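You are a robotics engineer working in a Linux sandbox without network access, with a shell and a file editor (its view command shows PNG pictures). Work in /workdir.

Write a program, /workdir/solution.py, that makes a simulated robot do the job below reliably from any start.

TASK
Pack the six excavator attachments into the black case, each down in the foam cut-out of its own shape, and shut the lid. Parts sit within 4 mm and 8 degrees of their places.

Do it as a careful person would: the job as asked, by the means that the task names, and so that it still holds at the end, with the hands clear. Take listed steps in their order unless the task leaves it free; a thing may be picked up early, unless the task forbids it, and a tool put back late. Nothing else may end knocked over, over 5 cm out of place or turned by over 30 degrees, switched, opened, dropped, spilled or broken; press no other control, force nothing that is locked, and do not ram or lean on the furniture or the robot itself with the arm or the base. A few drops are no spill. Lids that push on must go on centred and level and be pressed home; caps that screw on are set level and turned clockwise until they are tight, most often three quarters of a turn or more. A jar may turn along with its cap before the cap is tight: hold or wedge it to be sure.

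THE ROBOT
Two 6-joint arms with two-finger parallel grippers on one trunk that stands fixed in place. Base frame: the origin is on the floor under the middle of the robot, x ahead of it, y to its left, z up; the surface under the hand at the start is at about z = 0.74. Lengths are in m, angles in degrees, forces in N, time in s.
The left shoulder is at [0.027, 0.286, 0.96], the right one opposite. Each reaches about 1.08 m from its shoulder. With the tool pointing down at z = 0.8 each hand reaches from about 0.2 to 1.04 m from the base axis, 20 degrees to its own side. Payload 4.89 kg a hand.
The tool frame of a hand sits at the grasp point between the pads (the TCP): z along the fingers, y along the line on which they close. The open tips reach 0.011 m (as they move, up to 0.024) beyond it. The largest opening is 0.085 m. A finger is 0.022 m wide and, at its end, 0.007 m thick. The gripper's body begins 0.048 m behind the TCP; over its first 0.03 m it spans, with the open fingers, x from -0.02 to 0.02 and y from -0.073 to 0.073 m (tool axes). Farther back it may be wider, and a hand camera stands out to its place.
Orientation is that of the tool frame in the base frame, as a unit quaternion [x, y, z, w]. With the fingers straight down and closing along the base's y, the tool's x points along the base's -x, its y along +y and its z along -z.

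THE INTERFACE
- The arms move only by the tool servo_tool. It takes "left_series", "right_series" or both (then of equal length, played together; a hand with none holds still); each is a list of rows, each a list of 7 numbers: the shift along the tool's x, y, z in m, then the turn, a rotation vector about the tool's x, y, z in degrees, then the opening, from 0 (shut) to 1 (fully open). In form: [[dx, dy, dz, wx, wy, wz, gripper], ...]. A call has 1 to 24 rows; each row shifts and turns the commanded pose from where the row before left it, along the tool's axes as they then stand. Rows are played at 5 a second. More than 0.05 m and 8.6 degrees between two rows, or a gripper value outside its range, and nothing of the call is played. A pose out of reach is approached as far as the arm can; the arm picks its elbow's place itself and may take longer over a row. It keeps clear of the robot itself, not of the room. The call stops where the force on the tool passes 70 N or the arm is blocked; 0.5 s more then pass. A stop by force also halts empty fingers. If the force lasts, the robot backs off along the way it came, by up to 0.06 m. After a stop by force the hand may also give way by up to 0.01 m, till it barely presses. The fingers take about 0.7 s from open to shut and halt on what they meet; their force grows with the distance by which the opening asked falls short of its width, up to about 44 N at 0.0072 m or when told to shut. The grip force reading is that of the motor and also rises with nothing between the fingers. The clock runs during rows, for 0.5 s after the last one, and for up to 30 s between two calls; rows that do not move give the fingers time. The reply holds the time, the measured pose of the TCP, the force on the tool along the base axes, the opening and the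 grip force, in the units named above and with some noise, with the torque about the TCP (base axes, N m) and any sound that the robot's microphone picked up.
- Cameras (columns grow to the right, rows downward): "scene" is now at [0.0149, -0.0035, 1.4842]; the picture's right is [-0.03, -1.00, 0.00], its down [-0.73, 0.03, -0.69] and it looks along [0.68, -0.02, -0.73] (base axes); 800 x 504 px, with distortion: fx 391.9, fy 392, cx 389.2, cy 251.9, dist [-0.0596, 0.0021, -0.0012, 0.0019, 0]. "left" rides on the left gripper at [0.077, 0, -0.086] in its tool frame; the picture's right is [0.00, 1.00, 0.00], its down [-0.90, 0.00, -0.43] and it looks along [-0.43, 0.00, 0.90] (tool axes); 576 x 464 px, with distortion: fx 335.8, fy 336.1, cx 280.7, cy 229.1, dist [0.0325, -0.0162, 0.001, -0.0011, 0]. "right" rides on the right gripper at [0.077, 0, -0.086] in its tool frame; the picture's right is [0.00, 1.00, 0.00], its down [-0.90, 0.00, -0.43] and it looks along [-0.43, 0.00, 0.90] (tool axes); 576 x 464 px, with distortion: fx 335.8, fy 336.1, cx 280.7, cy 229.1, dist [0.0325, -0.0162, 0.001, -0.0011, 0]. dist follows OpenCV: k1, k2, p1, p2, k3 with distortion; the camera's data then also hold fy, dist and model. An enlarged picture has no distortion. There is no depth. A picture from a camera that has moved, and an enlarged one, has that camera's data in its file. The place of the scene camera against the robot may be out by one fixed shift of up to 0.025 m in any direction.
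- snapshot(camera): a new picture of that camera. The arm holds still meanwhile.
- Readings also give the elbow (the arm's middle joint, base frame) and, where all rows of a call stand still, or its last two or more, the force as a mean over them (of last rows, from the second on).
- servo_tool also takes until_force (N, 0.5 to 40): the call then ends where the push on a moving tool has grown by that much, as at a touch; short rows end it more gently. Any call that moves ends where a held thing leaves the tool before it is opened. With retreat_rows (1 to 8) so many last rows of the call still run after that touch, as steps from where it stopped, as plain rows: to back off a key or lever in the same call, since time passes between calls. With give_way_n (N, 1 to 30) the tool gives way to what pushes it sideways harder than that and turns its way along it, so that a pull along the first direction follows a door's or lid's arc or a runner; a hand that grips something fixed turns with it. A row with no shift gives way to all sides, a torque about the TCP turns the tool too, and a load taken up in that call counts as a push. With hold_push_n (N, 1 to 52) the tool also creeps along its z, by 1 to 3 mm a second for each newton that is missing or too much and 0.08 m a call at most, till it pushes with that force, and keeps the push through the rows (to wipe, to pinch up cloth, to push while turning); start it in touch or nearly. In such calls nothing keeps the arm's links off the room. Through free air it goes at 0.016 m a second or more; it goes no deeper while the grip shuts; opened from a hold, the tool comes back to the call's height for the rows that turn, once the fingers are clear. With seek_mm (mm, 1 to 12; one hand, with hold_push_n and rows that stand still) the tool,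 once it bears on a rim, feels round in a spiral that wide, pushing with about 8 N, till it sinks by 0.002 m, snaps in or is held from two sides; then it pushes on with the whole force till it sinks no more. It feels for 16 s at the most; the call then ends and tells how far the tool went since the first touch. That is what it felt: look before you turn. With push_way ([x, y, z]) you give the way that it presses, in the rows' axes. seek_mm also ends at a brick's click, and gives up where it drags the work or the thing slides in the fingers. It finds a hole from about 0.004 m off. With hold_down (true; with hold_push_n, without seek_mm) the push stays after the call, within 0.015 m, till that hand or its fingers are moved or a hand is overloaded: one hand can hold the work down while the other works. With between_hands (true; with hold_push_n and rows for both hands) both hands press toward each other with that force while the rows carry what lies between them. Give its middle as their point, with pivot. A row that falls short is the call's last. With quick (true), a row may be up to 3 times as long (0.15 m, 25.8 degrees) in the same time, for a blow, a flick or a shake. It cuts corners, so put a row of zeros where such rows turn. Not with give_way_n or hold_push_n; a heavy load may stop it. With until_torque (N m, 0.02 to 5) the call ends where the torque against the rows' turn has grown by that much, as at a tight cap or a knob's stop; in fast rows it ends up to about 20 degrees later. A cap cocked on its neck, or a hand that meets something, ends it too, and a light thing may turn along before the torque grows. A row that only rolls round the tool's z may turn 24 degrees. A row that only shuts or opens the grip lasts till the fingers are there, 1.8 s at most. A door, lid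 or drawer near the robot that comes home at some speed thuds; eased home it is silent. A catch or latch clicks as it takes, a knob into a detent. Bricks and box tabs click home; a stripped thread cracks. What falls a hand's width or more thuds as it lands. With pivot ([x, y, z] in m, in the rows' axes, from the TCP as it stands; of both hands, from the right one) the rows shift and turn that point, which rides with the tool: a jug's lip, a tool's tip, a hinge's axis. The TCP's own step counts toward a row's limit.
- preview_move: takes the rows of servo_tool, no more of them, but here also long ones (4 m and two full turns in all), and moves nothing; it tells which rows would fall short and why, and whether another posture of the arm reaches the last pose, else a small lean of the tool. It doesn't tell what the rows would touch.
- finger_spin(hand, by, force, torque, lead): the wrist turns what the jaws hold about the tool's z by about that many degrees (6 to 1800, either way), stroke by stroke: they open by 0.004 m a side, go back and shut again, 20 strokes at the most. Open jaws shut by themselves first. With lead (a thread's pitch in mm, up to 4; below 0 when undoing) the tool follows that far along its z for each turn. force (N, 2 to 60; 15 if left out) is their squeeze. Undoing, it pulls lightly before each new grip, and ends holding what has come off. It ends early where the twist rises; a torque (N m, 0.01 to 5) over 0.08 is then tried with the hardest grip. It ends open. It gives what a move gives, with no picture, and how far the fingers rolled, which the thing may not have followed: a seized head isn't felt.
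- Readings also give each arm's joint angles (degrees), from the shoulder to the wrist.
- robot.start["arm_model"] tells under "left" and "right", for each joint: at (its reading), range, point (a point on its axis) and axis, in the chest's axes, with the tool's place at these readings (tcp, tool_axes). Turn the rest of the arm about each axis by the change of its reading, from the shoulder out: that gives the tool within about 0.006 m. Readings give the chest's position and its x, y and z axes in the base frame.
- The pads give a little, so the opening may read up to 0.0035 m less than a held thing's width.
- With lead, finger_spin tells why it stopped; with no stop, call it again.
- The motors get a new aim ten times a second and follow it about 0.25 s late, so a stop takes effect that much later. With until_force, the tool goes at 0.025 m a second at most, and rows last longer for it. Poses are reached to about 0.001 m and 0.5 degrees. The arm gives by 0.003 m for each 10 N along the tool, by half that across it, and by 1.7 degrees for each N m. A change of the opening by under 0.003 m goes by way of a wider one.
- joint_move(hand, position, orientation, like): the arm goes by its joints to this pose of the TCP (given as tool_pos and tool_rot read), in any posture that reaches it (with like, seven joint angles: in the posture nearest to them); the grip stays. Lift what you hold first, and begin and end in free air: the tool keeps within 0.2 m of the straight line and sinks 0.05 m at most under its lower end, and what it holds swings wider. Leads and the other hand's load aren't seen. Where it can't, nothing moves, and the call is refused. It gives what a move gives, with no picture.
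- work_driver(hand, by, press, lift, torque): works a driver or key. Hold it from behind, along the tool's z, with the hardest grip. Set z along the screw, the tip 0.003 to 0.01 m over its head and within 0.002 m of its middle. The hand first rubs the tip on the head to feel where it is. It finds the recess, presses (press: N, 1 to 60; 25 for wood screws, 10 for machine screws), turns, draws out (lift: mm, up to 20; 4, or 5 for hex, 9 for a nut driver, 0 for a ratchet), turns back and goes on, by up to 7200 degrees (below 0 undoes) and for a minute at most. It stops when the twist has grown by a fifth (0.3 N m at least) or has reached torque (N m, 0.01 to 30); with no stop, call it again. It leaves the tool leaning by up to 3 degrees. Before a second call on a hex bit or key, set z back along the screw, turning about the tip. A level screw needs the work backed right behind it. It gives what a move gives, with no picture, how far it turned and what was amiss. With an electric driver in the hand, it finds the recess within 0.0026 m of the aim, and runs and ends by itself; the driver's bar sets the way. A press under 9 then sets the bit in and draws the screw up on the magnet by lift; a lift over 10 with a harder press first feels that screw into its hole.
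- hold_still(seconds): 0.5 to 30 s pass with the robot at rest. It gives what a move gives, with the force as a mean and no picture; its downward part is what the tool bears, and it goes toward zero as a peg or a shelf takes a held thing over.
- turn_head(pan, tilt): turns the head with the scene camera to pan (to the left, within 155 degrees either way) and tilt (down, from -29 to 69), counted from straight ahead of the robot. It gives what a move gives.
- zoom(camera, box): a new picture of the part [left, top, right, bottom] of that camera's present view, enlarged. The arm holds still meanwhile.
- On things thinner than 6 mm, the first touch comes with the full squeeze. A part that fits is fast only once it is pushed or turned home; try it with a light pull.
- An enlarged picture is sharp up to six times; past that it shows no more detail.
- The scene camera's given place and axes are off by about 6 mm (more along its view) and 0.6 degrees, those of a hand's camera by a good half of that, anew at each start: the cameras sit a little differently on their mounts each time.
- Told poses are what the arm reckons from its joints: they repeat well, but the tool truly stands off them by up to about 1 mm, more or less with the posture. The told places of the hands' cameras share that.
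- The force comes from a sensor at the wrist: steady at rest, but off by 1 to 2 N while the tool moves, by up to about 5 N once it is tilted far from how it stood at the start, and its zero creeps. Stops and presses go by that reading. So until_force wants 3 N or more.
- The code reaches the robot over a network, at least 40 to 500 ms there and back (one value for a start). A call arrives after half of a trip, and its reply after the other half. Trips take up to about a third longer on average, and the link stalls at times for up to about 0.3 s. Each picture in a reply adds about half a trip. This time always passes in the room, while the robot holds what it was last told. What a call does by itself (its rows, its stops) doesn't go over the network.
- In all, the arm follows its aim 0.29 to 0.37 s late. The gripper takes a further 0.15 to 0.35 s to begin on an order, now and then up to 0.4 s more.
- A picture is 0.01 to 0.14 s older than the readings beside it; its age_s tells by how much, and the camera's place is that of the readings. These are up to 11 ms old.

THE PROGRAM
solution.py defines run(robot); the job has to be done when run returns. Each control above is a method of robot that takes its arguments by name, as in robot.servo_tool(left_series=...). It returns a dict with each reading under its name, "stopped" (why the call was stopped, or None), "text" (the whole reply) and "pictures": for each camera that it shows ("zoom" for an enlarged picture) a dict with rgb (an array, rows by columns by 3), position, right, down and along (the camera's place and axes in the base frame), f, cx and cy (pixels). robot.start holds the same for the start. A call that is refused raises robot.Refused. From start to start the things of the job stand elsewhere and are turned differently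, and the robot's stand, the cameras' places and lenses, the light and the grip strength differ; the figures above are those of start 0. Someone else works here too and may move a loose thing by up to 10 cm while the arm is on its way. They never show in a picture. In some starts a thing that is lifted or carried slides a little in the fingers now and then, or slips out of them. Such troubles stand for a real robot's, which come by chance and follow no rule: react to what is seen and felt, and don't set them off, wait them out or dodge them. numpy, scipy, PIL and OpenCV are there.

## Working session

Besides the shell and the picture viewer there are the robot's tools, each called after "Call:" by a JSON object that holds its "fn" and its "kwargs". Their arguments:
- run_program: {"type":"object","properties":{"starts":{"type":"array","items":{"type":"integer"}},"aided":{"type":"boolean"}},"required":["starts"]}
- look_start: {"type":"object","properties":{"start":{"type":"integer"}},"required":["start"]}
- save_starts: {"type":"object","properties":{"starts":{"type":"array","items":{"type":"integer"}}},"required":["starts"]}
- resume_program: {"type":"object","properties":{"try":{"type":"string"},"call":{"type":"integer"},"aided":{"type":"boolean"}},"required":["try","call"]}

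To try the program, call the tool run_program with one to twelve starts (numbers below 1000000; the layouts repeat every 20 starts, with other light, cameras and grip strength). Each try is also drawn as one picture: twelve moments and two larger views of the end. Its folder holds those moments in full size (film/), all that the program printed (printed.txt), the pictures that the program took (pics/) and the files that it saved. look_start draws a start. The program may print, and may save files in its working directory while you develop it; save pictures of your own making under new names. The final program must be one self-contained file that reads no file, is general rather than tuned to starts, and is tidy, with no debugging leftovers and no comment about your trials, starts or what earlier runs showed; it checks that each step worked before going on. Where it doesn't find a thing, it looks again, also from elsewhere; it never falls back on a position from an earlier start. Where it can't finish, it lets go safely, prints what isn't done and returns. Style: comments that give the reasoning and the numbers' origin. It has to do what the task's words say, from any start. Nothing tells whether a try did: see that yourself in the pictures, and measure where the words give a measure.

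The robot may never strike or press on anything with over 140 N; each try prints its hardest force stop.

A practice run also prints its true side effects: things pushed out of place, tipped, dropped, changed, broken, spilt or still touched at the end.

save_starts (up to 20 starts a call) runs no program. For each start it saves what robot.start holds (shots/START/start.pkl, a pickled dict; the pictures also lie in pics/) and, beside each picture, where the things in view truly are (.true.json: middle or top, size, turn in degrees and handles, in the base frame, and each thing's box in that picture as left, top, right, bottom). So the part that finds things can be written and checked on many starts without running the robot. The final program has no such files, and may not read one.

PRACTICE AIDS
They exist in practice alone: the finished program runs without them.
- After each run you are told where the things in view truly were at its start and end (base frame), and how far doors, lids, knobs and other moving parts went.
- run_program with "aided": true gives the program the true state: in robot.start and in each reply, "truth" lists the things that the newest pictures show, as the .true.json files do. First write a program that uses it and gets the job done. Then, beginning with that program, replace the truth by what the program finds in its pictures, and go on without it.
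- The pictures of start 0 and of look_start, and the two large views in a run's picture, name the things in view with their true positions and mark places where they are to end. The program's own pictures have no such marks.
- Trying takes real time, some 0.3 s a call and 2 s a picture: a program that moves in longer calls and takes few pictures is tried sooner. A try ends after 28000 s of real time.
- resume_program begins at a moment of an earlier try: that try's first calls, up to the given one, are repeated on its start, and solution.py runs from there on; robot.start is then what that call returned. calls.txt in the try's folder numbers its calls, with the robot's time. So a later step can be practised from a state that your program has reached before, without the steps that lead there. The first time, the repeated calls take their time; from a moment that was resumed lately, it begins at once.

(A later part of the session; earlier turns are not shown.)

```bash
cd /workdir && ls -la . src dev runs && cat src/10_geometry.py
```

```text
.:
total 44
drwxr-xr-x  9 agent agent 4096 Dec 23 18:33 .
drwxr-xr-x 22 root  root  4096 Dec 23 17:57 ..
drwxr-xr-x  2 agent agent 4096 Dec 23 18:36 dev
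drwxr-xr-x  2 agent agent 4096 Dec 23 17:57 pics
drwxr-xr-x  5 agent agent 4096 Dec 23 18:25 runs
drwxr-xr-x 22 agent agent 4096 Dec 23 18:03 shots
-rw-r--r--  1 agent agent 5289 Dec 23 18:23 solution.py
drwxr-xr-x  2 agent agent 4096 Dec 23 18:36 src
drwxr-xr-x  3 agent agent 4096 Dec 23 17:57 start0
drwxr-xr-x  2 agent agent 4096 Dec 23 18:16 tmp

dev:
total 132
drwxr-xr-x 2 agent agent 4096 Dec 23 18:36 .
drwxr-xr-x 9 agent agent 4096 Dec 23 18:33 ..
-rw-r--r-- 1 agent agent  354 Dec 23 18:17 c1.py
-rw-r--r-- 1 agent agent 5925 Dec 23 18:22 c2.py
-rw-r--r-- 1 agent agent  584 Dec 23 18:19 c3.py
-rw-r--r-- 1 agent agent  905 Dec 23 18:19 c4.py
-rw-r--r-- 1 agent agent 1327 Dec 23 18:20 c5.py
-rw-r--r-- 1 agent agent  491 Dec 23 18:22 c6.py
-rw-r--r-- 1 agent agent 8911 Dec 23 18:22 case.json
-rw-r--r-- 1 agent agent 8903 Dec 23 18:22 case_a.json
-rw-r--r-- 1 agent agent 1185 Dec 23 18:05 e1.py
-rw-r--r-- 1 agent agent 2498 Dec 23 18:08 e2.py
-rw-r--r-- 1 agent agent 1845 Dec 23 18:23 e3.py
-rw-r--r-- 1 agent agent 3444 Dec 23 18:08 explib.py
-rw-r--r-- 1 agent agent 1528 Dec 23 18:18 fit.py
-rw-r--r-- 1 agent agent 1563 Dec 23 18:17 geo.py
-rw-r--r-- 1 agent agent 1236 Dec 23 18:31 l1.py
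-rw-r--r-- 1 agent agent  523 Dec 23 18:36 layouts.py
-rw-r--r-- 1 agent agent  580 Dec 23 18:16 mont.py
-rw-r--r-- 1 agent agent  849 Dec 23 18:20 p1.py
-rw-r--r-- 1 agent agent  425 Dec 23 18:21 p2.py
-rw-r--r-- 1 agent agent 2622 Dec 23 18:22 parts.json
-rw-r--r-- 1 agent agent 7047 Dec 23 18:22 pm.py
-rw-r--r-- 1 agent agent 2333 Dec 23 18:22 shape.py
-rw-r--r-- 1 agent agent  901 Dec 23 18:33 t1.py
-rw-r--r-- 1 agent agent 2332 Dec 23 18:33 t2.py
-rw-r--r-- 1 agent agent 2279 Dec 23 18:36 t3.py

runs:
total 20
drwxr-xr-x 5 agent agent 4096 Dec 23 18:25 .
drwxr-xr-x 9 agent agent 4096 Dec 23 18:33 ..
drwxr-xr-x 4 agent agent 4096 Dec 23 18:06 002_start6
drwxr-xr-x 4 agent agent 4096 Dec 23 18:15 003_start6
drwxr-xr-x 4 agent agent 4096 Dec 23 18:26 004_start6

src:
total 32
drwxr-xr-x 2 agent agent  4096 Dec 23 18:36 .
drwxr-xr-x 9 agent agent  4096 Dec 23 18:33 ..
-rw-r--r-- 1 agent agent 13493 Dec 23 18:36 10_geometry.py
-rw-r--r-- 1 agent agent  6428 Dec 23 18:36 30_arm.py
import itertools
from collections import namedtuple

import cv2
import numpy as np
from scipy.spatial.transform import Rotation

MM = 0.001
HANDS = ("left", "right")
TABLE_Z = 0.74  # from the job's description; the case's measured foot refines it


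# ------------------------------------------------------------------ frames

def frame(R=None, p=(0, 0, 0)):
    T = np.eye(4)
    T[:3, 3] = p
    if R is not None:
        T[:3, :3] = R
    return T


def shift(x=0.0, y=0.0, z=0.0):
    return frame(p=(x, y, z))


def turn(axis, degrees):
    return frame(Rotation.from_euler(axis, degrees, degrees=True).as_matrix())


def flat(x, y, z, yaw):
    return shift(x, y, z) @ turn("z", yaw)


def twist(v):
    """The frame for six small numbers: a shift in m and a rotation vector in rad."""
    return frame(Rotation.from_rotvec(v[3:]).as_matrix(), v[:3])


def inv(T):
    return frame(T[:3, :3].T, -T[:3, :3].T @ T[:3, 3])


def carry(T, points):
    return np.asarray(points) @ T[:3, :3].T + T[:3, 3]


def unit(v):
    return v / np.maximum(np.linalg.norm(v, axis=-1, keepdims=True), 1e-12)


def yaw_of(T):
    return np.degrees(np.arctan2(T[1, 0], T[0, 0]))


def tilt_of(T):
    return np.degrees(np.arccos(np.clip(T[2, 2], -1, 1)))


def wrap(degrees):
    return (degrees + 180) % 360 - 180


def apart(A, B):
    """Distance (m) and angle (degrees) between two frames."""
    cosine = (np.trace(A[:3, :3].T @ B[:3, :3]) - 1) / 2
    return np.linalg.norm(A[:3, 3] - B[:3, 3]), np.degrees(np.arccos(np.clip(cosine, -1, 1)))


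# ------------------------------------------------------------------ shapes
# All sizes of things are in mm. They were measured by fitting these outlines
# to enlarged hand-camera pictures taken from many sides; good to about 0.3 mm.

def ring(x, y, r, n=12, start=0.0):
    a = np.radians(start + np.arange(n) * 360 / n)
    return np.c_[x + r * np.cos(a), y + r * np.sin(a)]


def rect(x0, x1, y0, y1):
    return [(x0, y0), (x1, y0), (x1, y1), (x0, y1)]


def rounded(x0, x1, y0, y1, r=3.5):
    centres = [(x1 - r, y1 - r), (x0 + r, y1 - r), (x0 + r, y0 + r), (x1 - r, y0 + r)]
    return np.vstack([ring(x, y, r, 8, 90 * k)[:3] for k, (x, y) in enumerate(centres)])


def anticlockwise(outline):
    p = np.array(outline, float)
    q = np.roll(p, -1, 0)
    return p if (p[:, 0] * q[:, 1] - p[:, 1] * q[:, 0]).sum() > 0 else p[::-1]


def within(outline, points):
    a, b = outline, np.roll(outline, -1, 0)
    x, y = points[:, :1], points[:, 1:2]
    cross = a[:, 0] + (b[:, 0] - a[:, 0]) * (y - a[:, 1]) / (b[:, 1] - a[:, 1] + 1e-12)
    return (((a[:, 1] > y) != (b[:, 1] > y)) & (x < cross)).sum(1) % 2 == 1


def along_edges(A, B, step):
    """Points every step along the edges A-B: their edge numbers, places and directions."""
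    counts = np.maximum(1, np.round(np.linalg.norm(B - A, axis=1) / step).astype(int))
    edge = np.repeat(np.arange(len(A)), counts)
    t = np.concatenate([(np.arange(n) + 0.5) / n for n in counts])
    return edge, A[edge] + (B - A)[edge] * t[:, None], unit(B - A)[edge]


class Prism:
    """A convex outline drawn out along an axis. Painted ones bear the part's own colour."""

    def __init__(self, axis, lo, hi, outline, painted=True):
        p = anticlockwise(outline)
        n = len(p)
        d = np.roll(p, -1, 0) - p
        order = {"z": [0, 1, 2], "y": [0, 2, 1], "x": [2, 0, 1]}[axis]
        heights = np.repeat(sorted((lo, hi)), n)
        self.painted = painted
        self.corners = np.c_[np.r_[p, p], heights][:, order] * MM
        sides = unit(np.c_[d[:, 1], -d[:, 0], np.zeros(n)])
        self.normals = np.r_[sides, [[0, 0, -1], [0, 0, 1]]][:, order]
        self.offsets = (self.normals @ self.corners.T).max(1)
        i, j = np.arange(n), (np.arange(n) + 1) % n
        # Each edge: its two corners and the two faces that meet in it.
        self.edges = np.r_[np.c_[i, j, i, 0 * i + n], np.c_[i + n, j + n, i, 0 * i + n + 1], np.c_[j, j + n, i, j]]

    def hides(self, points, eye, grow):
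        room = self.offsets + grow - points @ self.normals.T
        rate = (eye - points) @ self.normals.T
        t = room / np.where(np.abs(rate) < 1e-12, 1e-12, rate)
        return np.where(rate < -1e-12, t, 0).max(1) < np.where(rate >= -1e-12, t, 1).min(1)


class Shape:
    """A thing made of prisms, with points along its edges for fitting it to pictures."""

    def __init__(self, prisms, step=1.2 * MM):
        self.prisms = prisms
        self.corners = np.vstack([p.corners for p in prisms])
        A, B = (np.vstack([p.corners[p.edges[:, k]] for p in prisms]) for k in (0, 1))
        edge, self.points, self.ways = along_edges(A, B, step)
        self.faces = [np.vstack([p.normals[p.edges[:, k]] for p in prisms])[edge] for k in (2, 3)]
        self.sharp = (self.faces[0] * self.faces[1]).sum(1) < 0.75  # facets of round things make no edge

    def hides(self, points, eye, grow):
        hidden = np.zeros(len(points), bool)
        for prism in self.prisms:
            hidden |= prism.hides(points, eye, grow)
        return hidden

    def edges(self, eye):
        """The edges seen from eye: points, directions, weights, and the sign of their contrast (0: any)."""
        a, b = (((eye - self.points) * face).sum(1) > 0 for face in self.faces)
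        i = np.flatnonzero((a != b) | (a & b & self.sharp))
        i = i[~self.hides(self.points[i], eye, -0.3 * MM)]
        # Outlines show more surely than creases between two faces of one colour.
        return self.points[i], self.ways[i], np.where((a != b)[i], 1.0, 0.5), np.zeros(len(i))


def mirrored(half):
    return half + [(-x, z) for x, z in half[::-1]]


def bracket(middle, inner, outer, cheek, pins, painted=True):
    """Two cheeks, one over the other, with steel pins through them."""
    return ([Prism("z", middle + s * inner, middle + s * outer, cheek, painted) for s in (1, -1)]
            + [Prism("z", middle - outer - 1, middle + outer + 1, ring(x, y, 3.05), False) for x, y in pins])


BREAKER = Shape(
    bracket(16, 10.2, 13.7, rounded(-70.1, -56.9, -18.7, 18.7), [(-64.3, 11), (-64.3, -11)], False)
    + [Prism("z", 0.3, 31.7, rect(-56.9, -52.3, -21.9, 21.9), False),
       Prism("z", 1, 31, [(-52.3, 16.8), (9.4, 16.8), (29.6, 9.6), (29.6, -9.6), (9.4, -16.8), (-52.3, -16.8)]),
       Prism("x", 29.6, 35.7, ring(0, 16, 6.9), False),
       Prism("x", 35.7, 61.7, ring(0, 16, 4.1), False),
       Prism("y", -1, 1, [(61.7, 12), (70, 15), (70, 17), (61.7, 20)], False),
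       Prism("z", 30, 32, rect(-38.4, -6.3, -6.1, 6.1), False)]
    + [Prism("z", 30, 32.8, ring(x, y, 2.1, 6), False) for x in (-44.3, -22.4, 1.6) for y in (12, -12)])

RIPPER = Shape(
    bracket(16.2, 12.1, 15.7, rounded(-47, -34, -12.9, 22.7), [(-41.1, 15.9), (-41.1, -6.1)])
    + [Prism("z", 0.4, 32, rect(-34, -28.3, -14.9, 24.6)),
       Prism("z", 4.9, 27.5, [(-28.3, -7.1), (9.7, 3), (14.1, 21.8), (-28.3, 22.8)]),
       Prism("z", 4.9, 27.5, [(9.7, 3), (28.1, -4.1), (39.6, 7.7), (14.1, 21.8)]),
       Prism("z", 0.6, 31.8, [(-28.3, -3.3), (7.9, 6.5), (9.7, 17.9), (-28.3, 18.9)]),
       Prism("z", 9.4, 23, [(28.1, -4.1), (43.7, -24.9), (46.5, -23.2), (39.6, 7.7)], False)])

BUCKET = Shape(
    bracket(17, 8, 11.8, rounded(-36.5, -5.1, 19.1, 28.8, 3), [(-30.8, 24), (-10.8, 24)])
    + [Prism("z", 0.2, 33.8, [(-43.9, 0.1), (-39.9, -18.5), (-23.2, -29.2), (31.1, -29.2), (23.4, -16.4),
                              (-8.9, 19.1), (-33.6, 19.1)])]
    + [Prism("z", z - 3.4, z + 3.4, [(25.9, -29.3), (45, -28.7), (45, -27.7), (25.9, -23.2)], False)
       for z in (4.5, 17, 29.5)])

COUPLER = Shape(
    bracket(15.8, 10.7, 15.3,
            [(-25.9, -10), (19.7, -10), (23, -9), (25, -6.6), (28.2, 1.7), (28.7, 5.4), (27.4, 8.4), (19, 17.5),
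             (15.8, 20), (12.2, 20.9), (-14.1, 20.9), (-17.5, 19.9), (-19.5, 17), (-28.6, -6.5), (-28.5, -9)],
            [(-11.1, 14), (10.9, 14)])
    + [Prism("z", 3.6, 28, [(-25.9, -10), (-23.9, -20.8), (-11.2, -20.8), (-15.1, -10)]),
       Prism("z", 3.6, 28, [(6.9, -10), (9, -20.8), (21.6, -20.8), (17.8, -10)]),
       Prism("z", 5.1, 26.5, rect(-19.5, 18.3, -6.6, 7.6), False)])

COMPACTOR = Shape(
    [Prism("y", -22.9, 22.9, mirrored([(29.9, 0.3), (36.8, 5.3), (36.1, 7.2)]), False),
     Prism("z", 31.4, 34.2, rect(-19.9, 19.9, -21.8, 21.8))]
    + [prism for s in (1, -1) for prism in (
        Prism("y", s * 18.9, s * 21.8, mirrored([(27.5, 9.1), (19.9, 34.2)])),
        Prism("y", s * 9.1, s * 12.8, rounded(-16.8, 16.8, 34.2, 46.1)),
        Prism("y", -13.8, 13.8, ring(s * 11, 40.3, 3.05), False))])

MAGNET = Shape([Prism("z", 2.6, 21.7, ring(0, 0, 27, 32)), Prism("z", 0, 2.6, ring(0, 0, 26.5, 32), False),
                Prism("z", 21, 36.8, ring(0, 0, 11.05, 20)), Prism("z", 36, 43, ring(0, 0, 4.05), False)])

# The case's frame: origin on the table under its middle, x along the hinge, y towards the hinge.
FLOOR, FOAM, RIM = 12.2, 27.9, 32.0  # heights of the cut-outs' floor, the foam's top and the rim
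RIM_OUTSIDE, RIM_INSIDE = (150.5, 105.5), (143.4, 98.5)  # half lengths
CUT_OUTS = {name: anticlockwise(outline) * MM for name, outline in {
    "breaker": [(-131.5, 35.3), (-127.9, 31.9), (-118.7, 31.9), (-118.7, 28.6), (-110.5, 28.6), (-110.5, 33.6),
                (-49.8, 33.6), (-28.5, 41), (-28.5, 43.6), (-22.5, 43.6), (-22.5, 46.6), (11.5, 46.6),
                (11.5, 57.5), (-22.5, 57.5), (-22.5, 60.5), (-28.5, 60.5), (-28.5, 63.1), (-49.8, 70.5),
                (-110.5, 70.5), (-110.5, 75.5), (-118.7, 75.5), (-118.7, 72.2), (-127.9, 72.2), (-131.5, 68.8)],
    "bucket": [(33.9, 49), (38.7, 29), (56.2, 18.3), (126.5, 18.9), (126.5, 22.4), (108.6, 26.7), (103.9, 34.3),
               (74.3, 66.8), (76.2, 69.4), (76.3, 76.1), (72.9, 79.5), (45.3, 79.5), (41.9, 76.6), (41.8, 69.8),
               (43.8, 67.1)],
    "ripper": [(-119.2, -84), (-115.8, -87.4), (-83.9, -87.4), (-80.8, -84), (-80.8, -74.6), (-78.6, -74.6),
               (-78.6, -65.5), (-86.9, -65.5), (-96.5, -29.1), (-89.9, -12), (-68.1, 4.7), (-71.5, 9.7),
               (-104, 2.3), (-118.5, -24.6), (-119.5, -65.5), (-121.5, -65.5), (-121.5, -74.6), (-119.2, -74.6)],
    "compactor": rect(-51.5, -2.5, -83.5, -6.5),
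    "magnet": ring(40, -55, 29.05, 16, 11.25),
    "coupler": [(91.6, -61.4), (93.7, -66.8), (120, -77), (124.4, -76.9), (124.9, -74.4), (136.5, -72.1),
                (136.5, -56.2), (125.6, -59.4), (125.6, -41.3), (136.5, -39.1), (136.5, -23.1), (125.6, -26.8),
                (123.7, -21.4), (110.6, -16.4), (105.4, -17.5), (93.7, -28.4), (91.6, -33.4)]}.items()}

# The lid's frame: origin on the hinge; at 0 degrees its axes are the case's.
HINGE = shift(0, 108 * MM, RIM * MM)
LID_OPEN = 100.0  # it rests on its stop
LID_FRONT, LID_THICK = -213.5, 37.5
LIP = (-25, 25, -225, LID_FRONT, 8, 12)  # the finger lip in the middle of the lid's front


def box(x0, x1, y0, y1, z0, z1):
    return Prism("z", z0, z1, rect(x0, x1, y0, y1))


LID = Shape([box(-150.5, 150.5, LID_FRONT, -2.5, 0, LID_THICK), box(*LIP)], 3 * MM)
# It is a shallow tray, and the fingers' knuckles may reach into it: top, four walls, lip and latches.
LID_BOXES = [box(-150.5, 150.5, LID_FRONT, -2.5, 24, LID_THICK), box(*LIP),
             box(-150.5, 150.5, LID_FRONT, -206, 0, 24), box(-150.5, 150.5, -10, -2.5, 0, 24),
             box(-150.5, -143, LID_FRONT, -2.5, 0, 24), box(143, 150.5, LID_FRONT, -2.5, 0, 24),
             box(-104, -78, -216.5, LID_FRONT, 0, 17), box(78, 104, -216.5, LID_FRONT, 0, 17)]
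BASE_BOXES = [box(-150.5, 150.5, -105.5, 105.5, 0, FOAM),
              box(-150.5, 150.5, -108.5, -98.5, 0, RIM), box(-150.5, 150.5, 98.5, 111, 0, RIM),
              box(-150.5, -143.4, -105.5, 105.5, 0, RIM), box(143.4, 150.5, -105.5, 105.5, 0, RIM)]


def lid_frame(case, degrees=LID_OPEN):
    return case @ HINGE @ turn("x", -degrees)


# A grip in a part's frame (mm): where the middle between the fingertips goes, the direction in which
# the fingers close, the width between them, and a penalty for a less sure hold. The tips stay 19 mm
# or more over the part's foot, since the cut-outs are 15.7 mm deep and have no room for fingers.
Grip = namedtuple("Grip", "x y z direction width penalty")
# seat: where the part's outline has the same 1.5 mm of room all round in its cut-out.
# turns: the turns about its upright that leave it the same.
Part = namedtuple("Part", "name shape colour seat turns grips")
PARTS = [
    Part("compactor", COMPACTOR, "orange", flat(-27 * MM, -45 * MM, FLOOR * MM, 90), (0, 180),
         [Grip(0, 0, 22, 90, 43.6, 0), Grip(0, 0, 22, 0, 39.8, 2)]),
    Part("breaker", BREAKER, "yellow", flat(-59.8 * MM, 52.05 * MM, FLOOR * MM, 0), (0,),
         [Grip(-16, 0, 19, 90, 33.6, 0), Grip(-2, 0, 19, 90, 33.6, 1), Grip(-32, 0, 19, 90, 33.6, 1)]),
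    Part("bucket", BUCKET, "grey", flat(79.7 * MM, 49.2 * MM, FLOOR * MM, 0), (0,),
         [Grip(-15.5, -0.2, 19.5, 90, 58, 0), Grip(-20.5, -3, 21, 42.3, 48.3, 2)]),
    Part("ripper", RIPPER, "red", flat(-95.1 * MM, -38.8 * MM, FLOOR * MM, 90), (0,),
         [Grip(-31.1, 4.85, 19, 90, 39.5, 0), Grip(7.7, 10.8, 18.5, 88.7, 22.5, 1)]),
    Part("coupler", COUPLER, "blue", flat(114.1 * MM, -46.9 * MM, FLOOR * MM, 90), (0,),
         [Grip(1.7, 3.6, 20, -21.1, 50, 0), Grip(10.5, 0.05, 22, 90, 41.7, 2), Grip(-12.5, 0.05, 22, 90, 41.7, 2)]),
    Part("magnet", MAGNET, "green", flat(40 * MM, -55 * MM, FLOOR * MM, 0), tuple(range(0, 360, 30)),
         [Grip(0, 0, 27, direction, 22.1, 0) for direction in range(0, 180, 30)]),
]
```

```bash
cd /workdir && cat src/30_arm.py && cat dev/layouts.py && cat dev/t3.py
```

```text
# ------------------------------------------------------------------ the arms and their room

FULL_OPENING = 0.085
DOWN = frame(np.diag([-1.0, 1.0, -1.0]))  # the tool pointing down, its camera on the robot's side


def tip_reach(opening):
    """How far the fingertips pass the TCP: the 57 mm links swing them from 24 mm (shut) to 11 mm (open)."""
    return 0.0243 - 0.057 + np.sqrt(0.057 ** 2 - (opening / 2 - 0.006) ** 2)


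def hand_balls(opening):
    """Balls (x, y, z, radius) in the tool frame that cover the gripper, read off pictures of its sides.
    The first eight are the corners of the fingertips."""
    u, t, k = opening / 2 / MM, tip_reach(opening) / MM, opening / FULL_OPENING
    balls = [(x, s * (u + y), t, 0) for s in (1, -1) for x in (-11, 11) for y in (0, 7)]
    for s in (1, -1):
        balls += [(x, s * (u + 6.5), t - z, 7) for x in (-5, 5) for z in (11, 24, 37)]
        outer = np.linspace((u + 22, t - 48), (55 + 9 * k, -62 - 24 * k), 4)
        inner = np.linspace((u + 6, t - 46), (13, -76), 3)
        balls += [(0, s * y, z, 9) for y, z in outer]
        balls += [(x, s * y, z, 8) for y, z in inner for x in (-11, 11)]
        balls += [(0, s * 22, -85, 21)]
    balls += [(0, 0, -68, 21), (81, 0, -102, 21), (55, 0, -118, 10), (-42, 0, -95, 17), (-42, 0, -110, 17),
              (-41, 0, -177, 7)]
    balls += [(0, 0, z, 39.5) for z in range(-125, -270, -18)]
    return np.array(balls) * MM


def finger_shape(opening):
    """The fingers as the hand's own camera sees them: what they may hide."""
    u, t = opening / 2 / MM, tip_reach(opening) / MM
    prisms = [box(-21, 21, -45, 45, -100, -47)]
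    for s in (1, -1):
        prisms += [box(-11.2, 11.2, s * u, s * (u + 13), t - 42, t),
                   Prism("x", -20, 20, [(s * (u - 3), t - 40), (s * (u + 30), t - 38), (s * 75, -90), (s * 5, -75)])]
    return Shape(prisms, 1.0)


class Arm:
    """Closed-form kinematics of one arm in the posture it starts in: elbow up, wrist towards the robot."""

    def __init__(self, model, chest):
        point, axis = np.array(model["point"]) + chest, np.array(model["axis"])

        def across(a, b):
            return np.linalg.norm(np.cross(point[a] - point[b], axis[1]))
        self.shoulder = np.r_[point[0, :2], point[1, 2]]
        self.upper, self.fore = across(3, 1), across(4, 3)
        self.offset = (point[5] - point[0]) @ axis[1]
        self.wrist = abs((point[6] - point[5]) @ axis[5])
        self.tool = abs((np.array(model["tcp"]) + chest - point[5]) @ axis[6])

    def solve(self, tools):
        """For tool poses: reach to spare (m; below 0 if there is no sound posture), the last joint's
        angle and balls that cover the forearm and the wrist."""
        z = tools[:, :3, 2]
        centre = tools[:, :3, 3] - self.tool * z
        d = centre - self.shoulder
        radius = np.maximum(np.hypot(d[:, 0], d[:, 1]), 0.15)
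        heading = np.arctan2(d[:, 1], d[:, 0]) - np.arcsin(self.offset / radius)
        ahead = np.c_[np.cos(heading), np.sin(heading), 0 * heading]
        left = np.c_[-np.sin(heading), np.cos(heading), 0 * heading]
        link = unit(np.cross(z, left))
        wrist2 = centre - self.wrist * link
        wrist1 = wrist2 - self.offset * left
        span = wrist1 - self.shoulder
        length = np.linalg.norm(span, axis=1)
        spare = self.upper + self.fore - length
        cosine = np.clip((self.upper ** 2 + length ** 2 - self.fore ** 2) / (2 * self.upper * length), -1, 1)
        way = unit(span)
        elbow = self.shoulder + self.upper * (way * cosine[:, None] + np.cross(way, left) * np.sqrt(1 - cosine ** 2)[:, None])
        roll = np.degrees(np.arctan2(-(tools[:, :3, 1] * link).sum(1), -(tools[:, :3, 0] * link).sum(1)))
        # Not sound: the last joint near its stop (175 degrees), the tool near the wrist's axis or folded
        # back on the forearm, or the arm folded up close to the trunk.
        sound = ((np.abs(roll) < 170) & (np.abs((z * left).sum(1)) < 0.8) & (length > 0.25)
                 & ((z * unit(wrist1 - elbow)).sum(1) > -0.6) & ((link * ahead).sum(1) > -0.2))
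        outward = -np.sign(self.offset) * left
        # The wrist's housings are 79 mm thick and stand 55 mm past their joints; the forearm is 86 mm thick.
        chains = [(centre, wrist2 - 0.025 * link, 8, 0.041), (wrist2, wrist1 + 0.025 * outward, 9, 0.041),
                  (wrist1, elbow, 16, 0.044)]
        balls = [np.c_[a + (b - a) * t, np.full(len(z), r)] for a, b, n, r in chains for t in np.linspace(0, 1, n)]
        return np.where(sound, spare, -1.0), roll, np.stack(balls, 1)


class Obstacles:
    """Boxes (the bounds of prisms, each in its own frame) and the table's top."""

    def __init__(self, table_z, groups):
        self.table_z = table_z
        self.groups = []
        for pose, prisms in groups:
            lo, hi = (np.array([bound(p.corners, 0) for p in prisms]) for bound in (np.min, np.max))
            self.groups.append((inv(pose), (lo + hi) / 2, (hi - lo) / 2, lo.min(0), hi.max(0)))

    def room(self, balls, enough=0.03):
        """The gap between each ball and the nearest obstacle; gaps over enough are not told apart."""
        flat_balls = balls.reshape(-1, 4)
        gap = np.minimum(flat_balls[:, 2] - flat_balls[:, 3] - self.table_z, enough)
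        for to_local, middle, half, lo, hi in self.groups:
            p = carry(to_local, flat_balls[:, :3])
            near = np.flatnonzero(np.maximum(lo - p, p - hi).max(1) < flat_balls[:, 3] + enough)
            d = np.abs(p[near, None] - middle) - half
            distance = np.linalg.norm(np.maximum(d, 0), axis=2) + np.minimum(d.max(2), 0)
            gap[near] = np.minimum(gap[near], distance.min(1) - flat_balls[near, 3])
        return gap.reshape(balls.shape[:-1])


def placed(tools, balls):
    centres = np.einsum("nij,kj->nki", tools[:, :3, :3], balls[:, :3]) + tools[:, None, :3, 3]
    return np.concatenate([centres, np.broadcast_to(balls[:, 3:], centres.shape[:2] + (1,))], 2)


def grip_frame(grip, flip, lean):
    """The tool's pose in the part's frame. It may lean about the line on which the fingers close; the
    tips are then raised by as much as their lower corner dips."""
    z = grip.z + 11 * abs(np.sin(np.radians(lean)))
    return (flat(grip.x * MM, grip.y * MM, z * MM, grip.direction - 90 + flip) @ DOWN @ turn("y", lean)
            @ shift(z=-tip_reach(grip.width * MM)))
import json,pickle
NAMES={'breaker':'breaker attachment','bucket':'trench bucket','ripper':'ripper attachment','compactor':'plate compactor','magnet':'lifting magnet','coupler':'quick coupler'}
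def layout(i):
    d={}
    for c in ['scene','left','right']:
        for t in json.load(open(f'shots/{i}/pics/000_{c}.true.json'))['things']: d[t['name']]=t
    f=lambda t:flat(*t['centre'][:2],.74,t['yaw'])
    return f(d['attachment case']),{k:f(d[v]) for k,v in NAMES.items()},pickle.load(open(f'shots/{i}/start.pkl','rb'))
for f in('src/10_geometry.py','src/30_arm.py','dev/layouts.py'): exec(open(f).read())
for i in range(20):
    case,P,s=layout(i); arms={h:Arm(s['arm_model'][h],np.array(s['chest position'])) for h in HANDS}
    if i==0:
        print(vars(arms['left']),vars(arms['right']))
        for h in HANDS:
            T=frame(Rotation.from_quat(s[h+'_tool_rot']).as_matrix(),s[h+'_tool_pos']); sp,ro,b=arms[h].solve(T[None]); print(sp,ro,b[0,-1],s[h+'_elbow'],s[h+'_joint angles'])
        print([(h,(inv(frame(Rotation.from_quat(layout(k)[2][h+'_tool_rot']).as_matrix(),layout(k)[2][h+'_tool_pos']))@np.r_[layout(k)[2]['pictures'][h]['position'],1]).round(4)[:3], round(layout(k)[2]['pictures'][h]['f']),layout(k)[2]['pictures'][h]['along']) for k in(1,2,3) for h in HANDS])
    out=[]
    for part in PARTS:
        base=[(case,BASE_BOXES),(lid_frame(case),LID_BOXES)]
        O1=Obstacles(.74,base+[(P[q.name],q.shape.prisms) for q in PARTS if q is not part])
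        O2=Obstacles(.74,base+[(case@q.seat,q.shape.prisms) for q in PARTS if q is not part])
        best=(-9,);bp=(-9,);bq=(-9,)
        for h in HANDS:
            for gi,g in enumerate(part.grips):
                C=[(f,l) for f in(0,180) for l in(0,4,-4,8,-8,12,-12,16,-16,20,-20,25,-25,30,-30)]; G=np.array([grip_frame(g,*c) for c in C])
                def ev(T,O,w):
                    sp,ro,b=arms[h].solve(T); hb=O.room(placed(T,hand_balls(w)))
                    return np.minimum(np.where(sp>0.003,1,np.minimum(-0.1,sp)),np.minimum(np.minimum(O.room(b).min(1),hb[:,20:].min(1)),hb[:,:20].min(1)+0.008))
                a=ev(P[part.name]@G,O1,g.width*MM+.012)
                b=np.max([ev(case@part.seat@turn('z',t)@G,O2,g.width*MM+.006) for t in part.turns],0)
                for k,c in enumerate(C):
                    pen=abs(c[1])*.0001+g.penalty*.001
                    for v,nm in((min(a[k],b[k]),0),(a[k],1),(b[k],2)):
                        e=(min(v,.008)-pen,h[0],gi,c[1],round(v*1000))
                        if nm==0: best=max(best,e)
                        if nm==1: bp=max(bp,e)
                        if nm==2: bq=max(bq,e)
        out.append(f"{part.name[:4]}:{best[1:]}".replace(' ','').replace("'",'')+('' if best[4]>=4 else f" !!pick{bp[1:]} place{bq[1:]}"))
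    print(i,' '.join(out))
```

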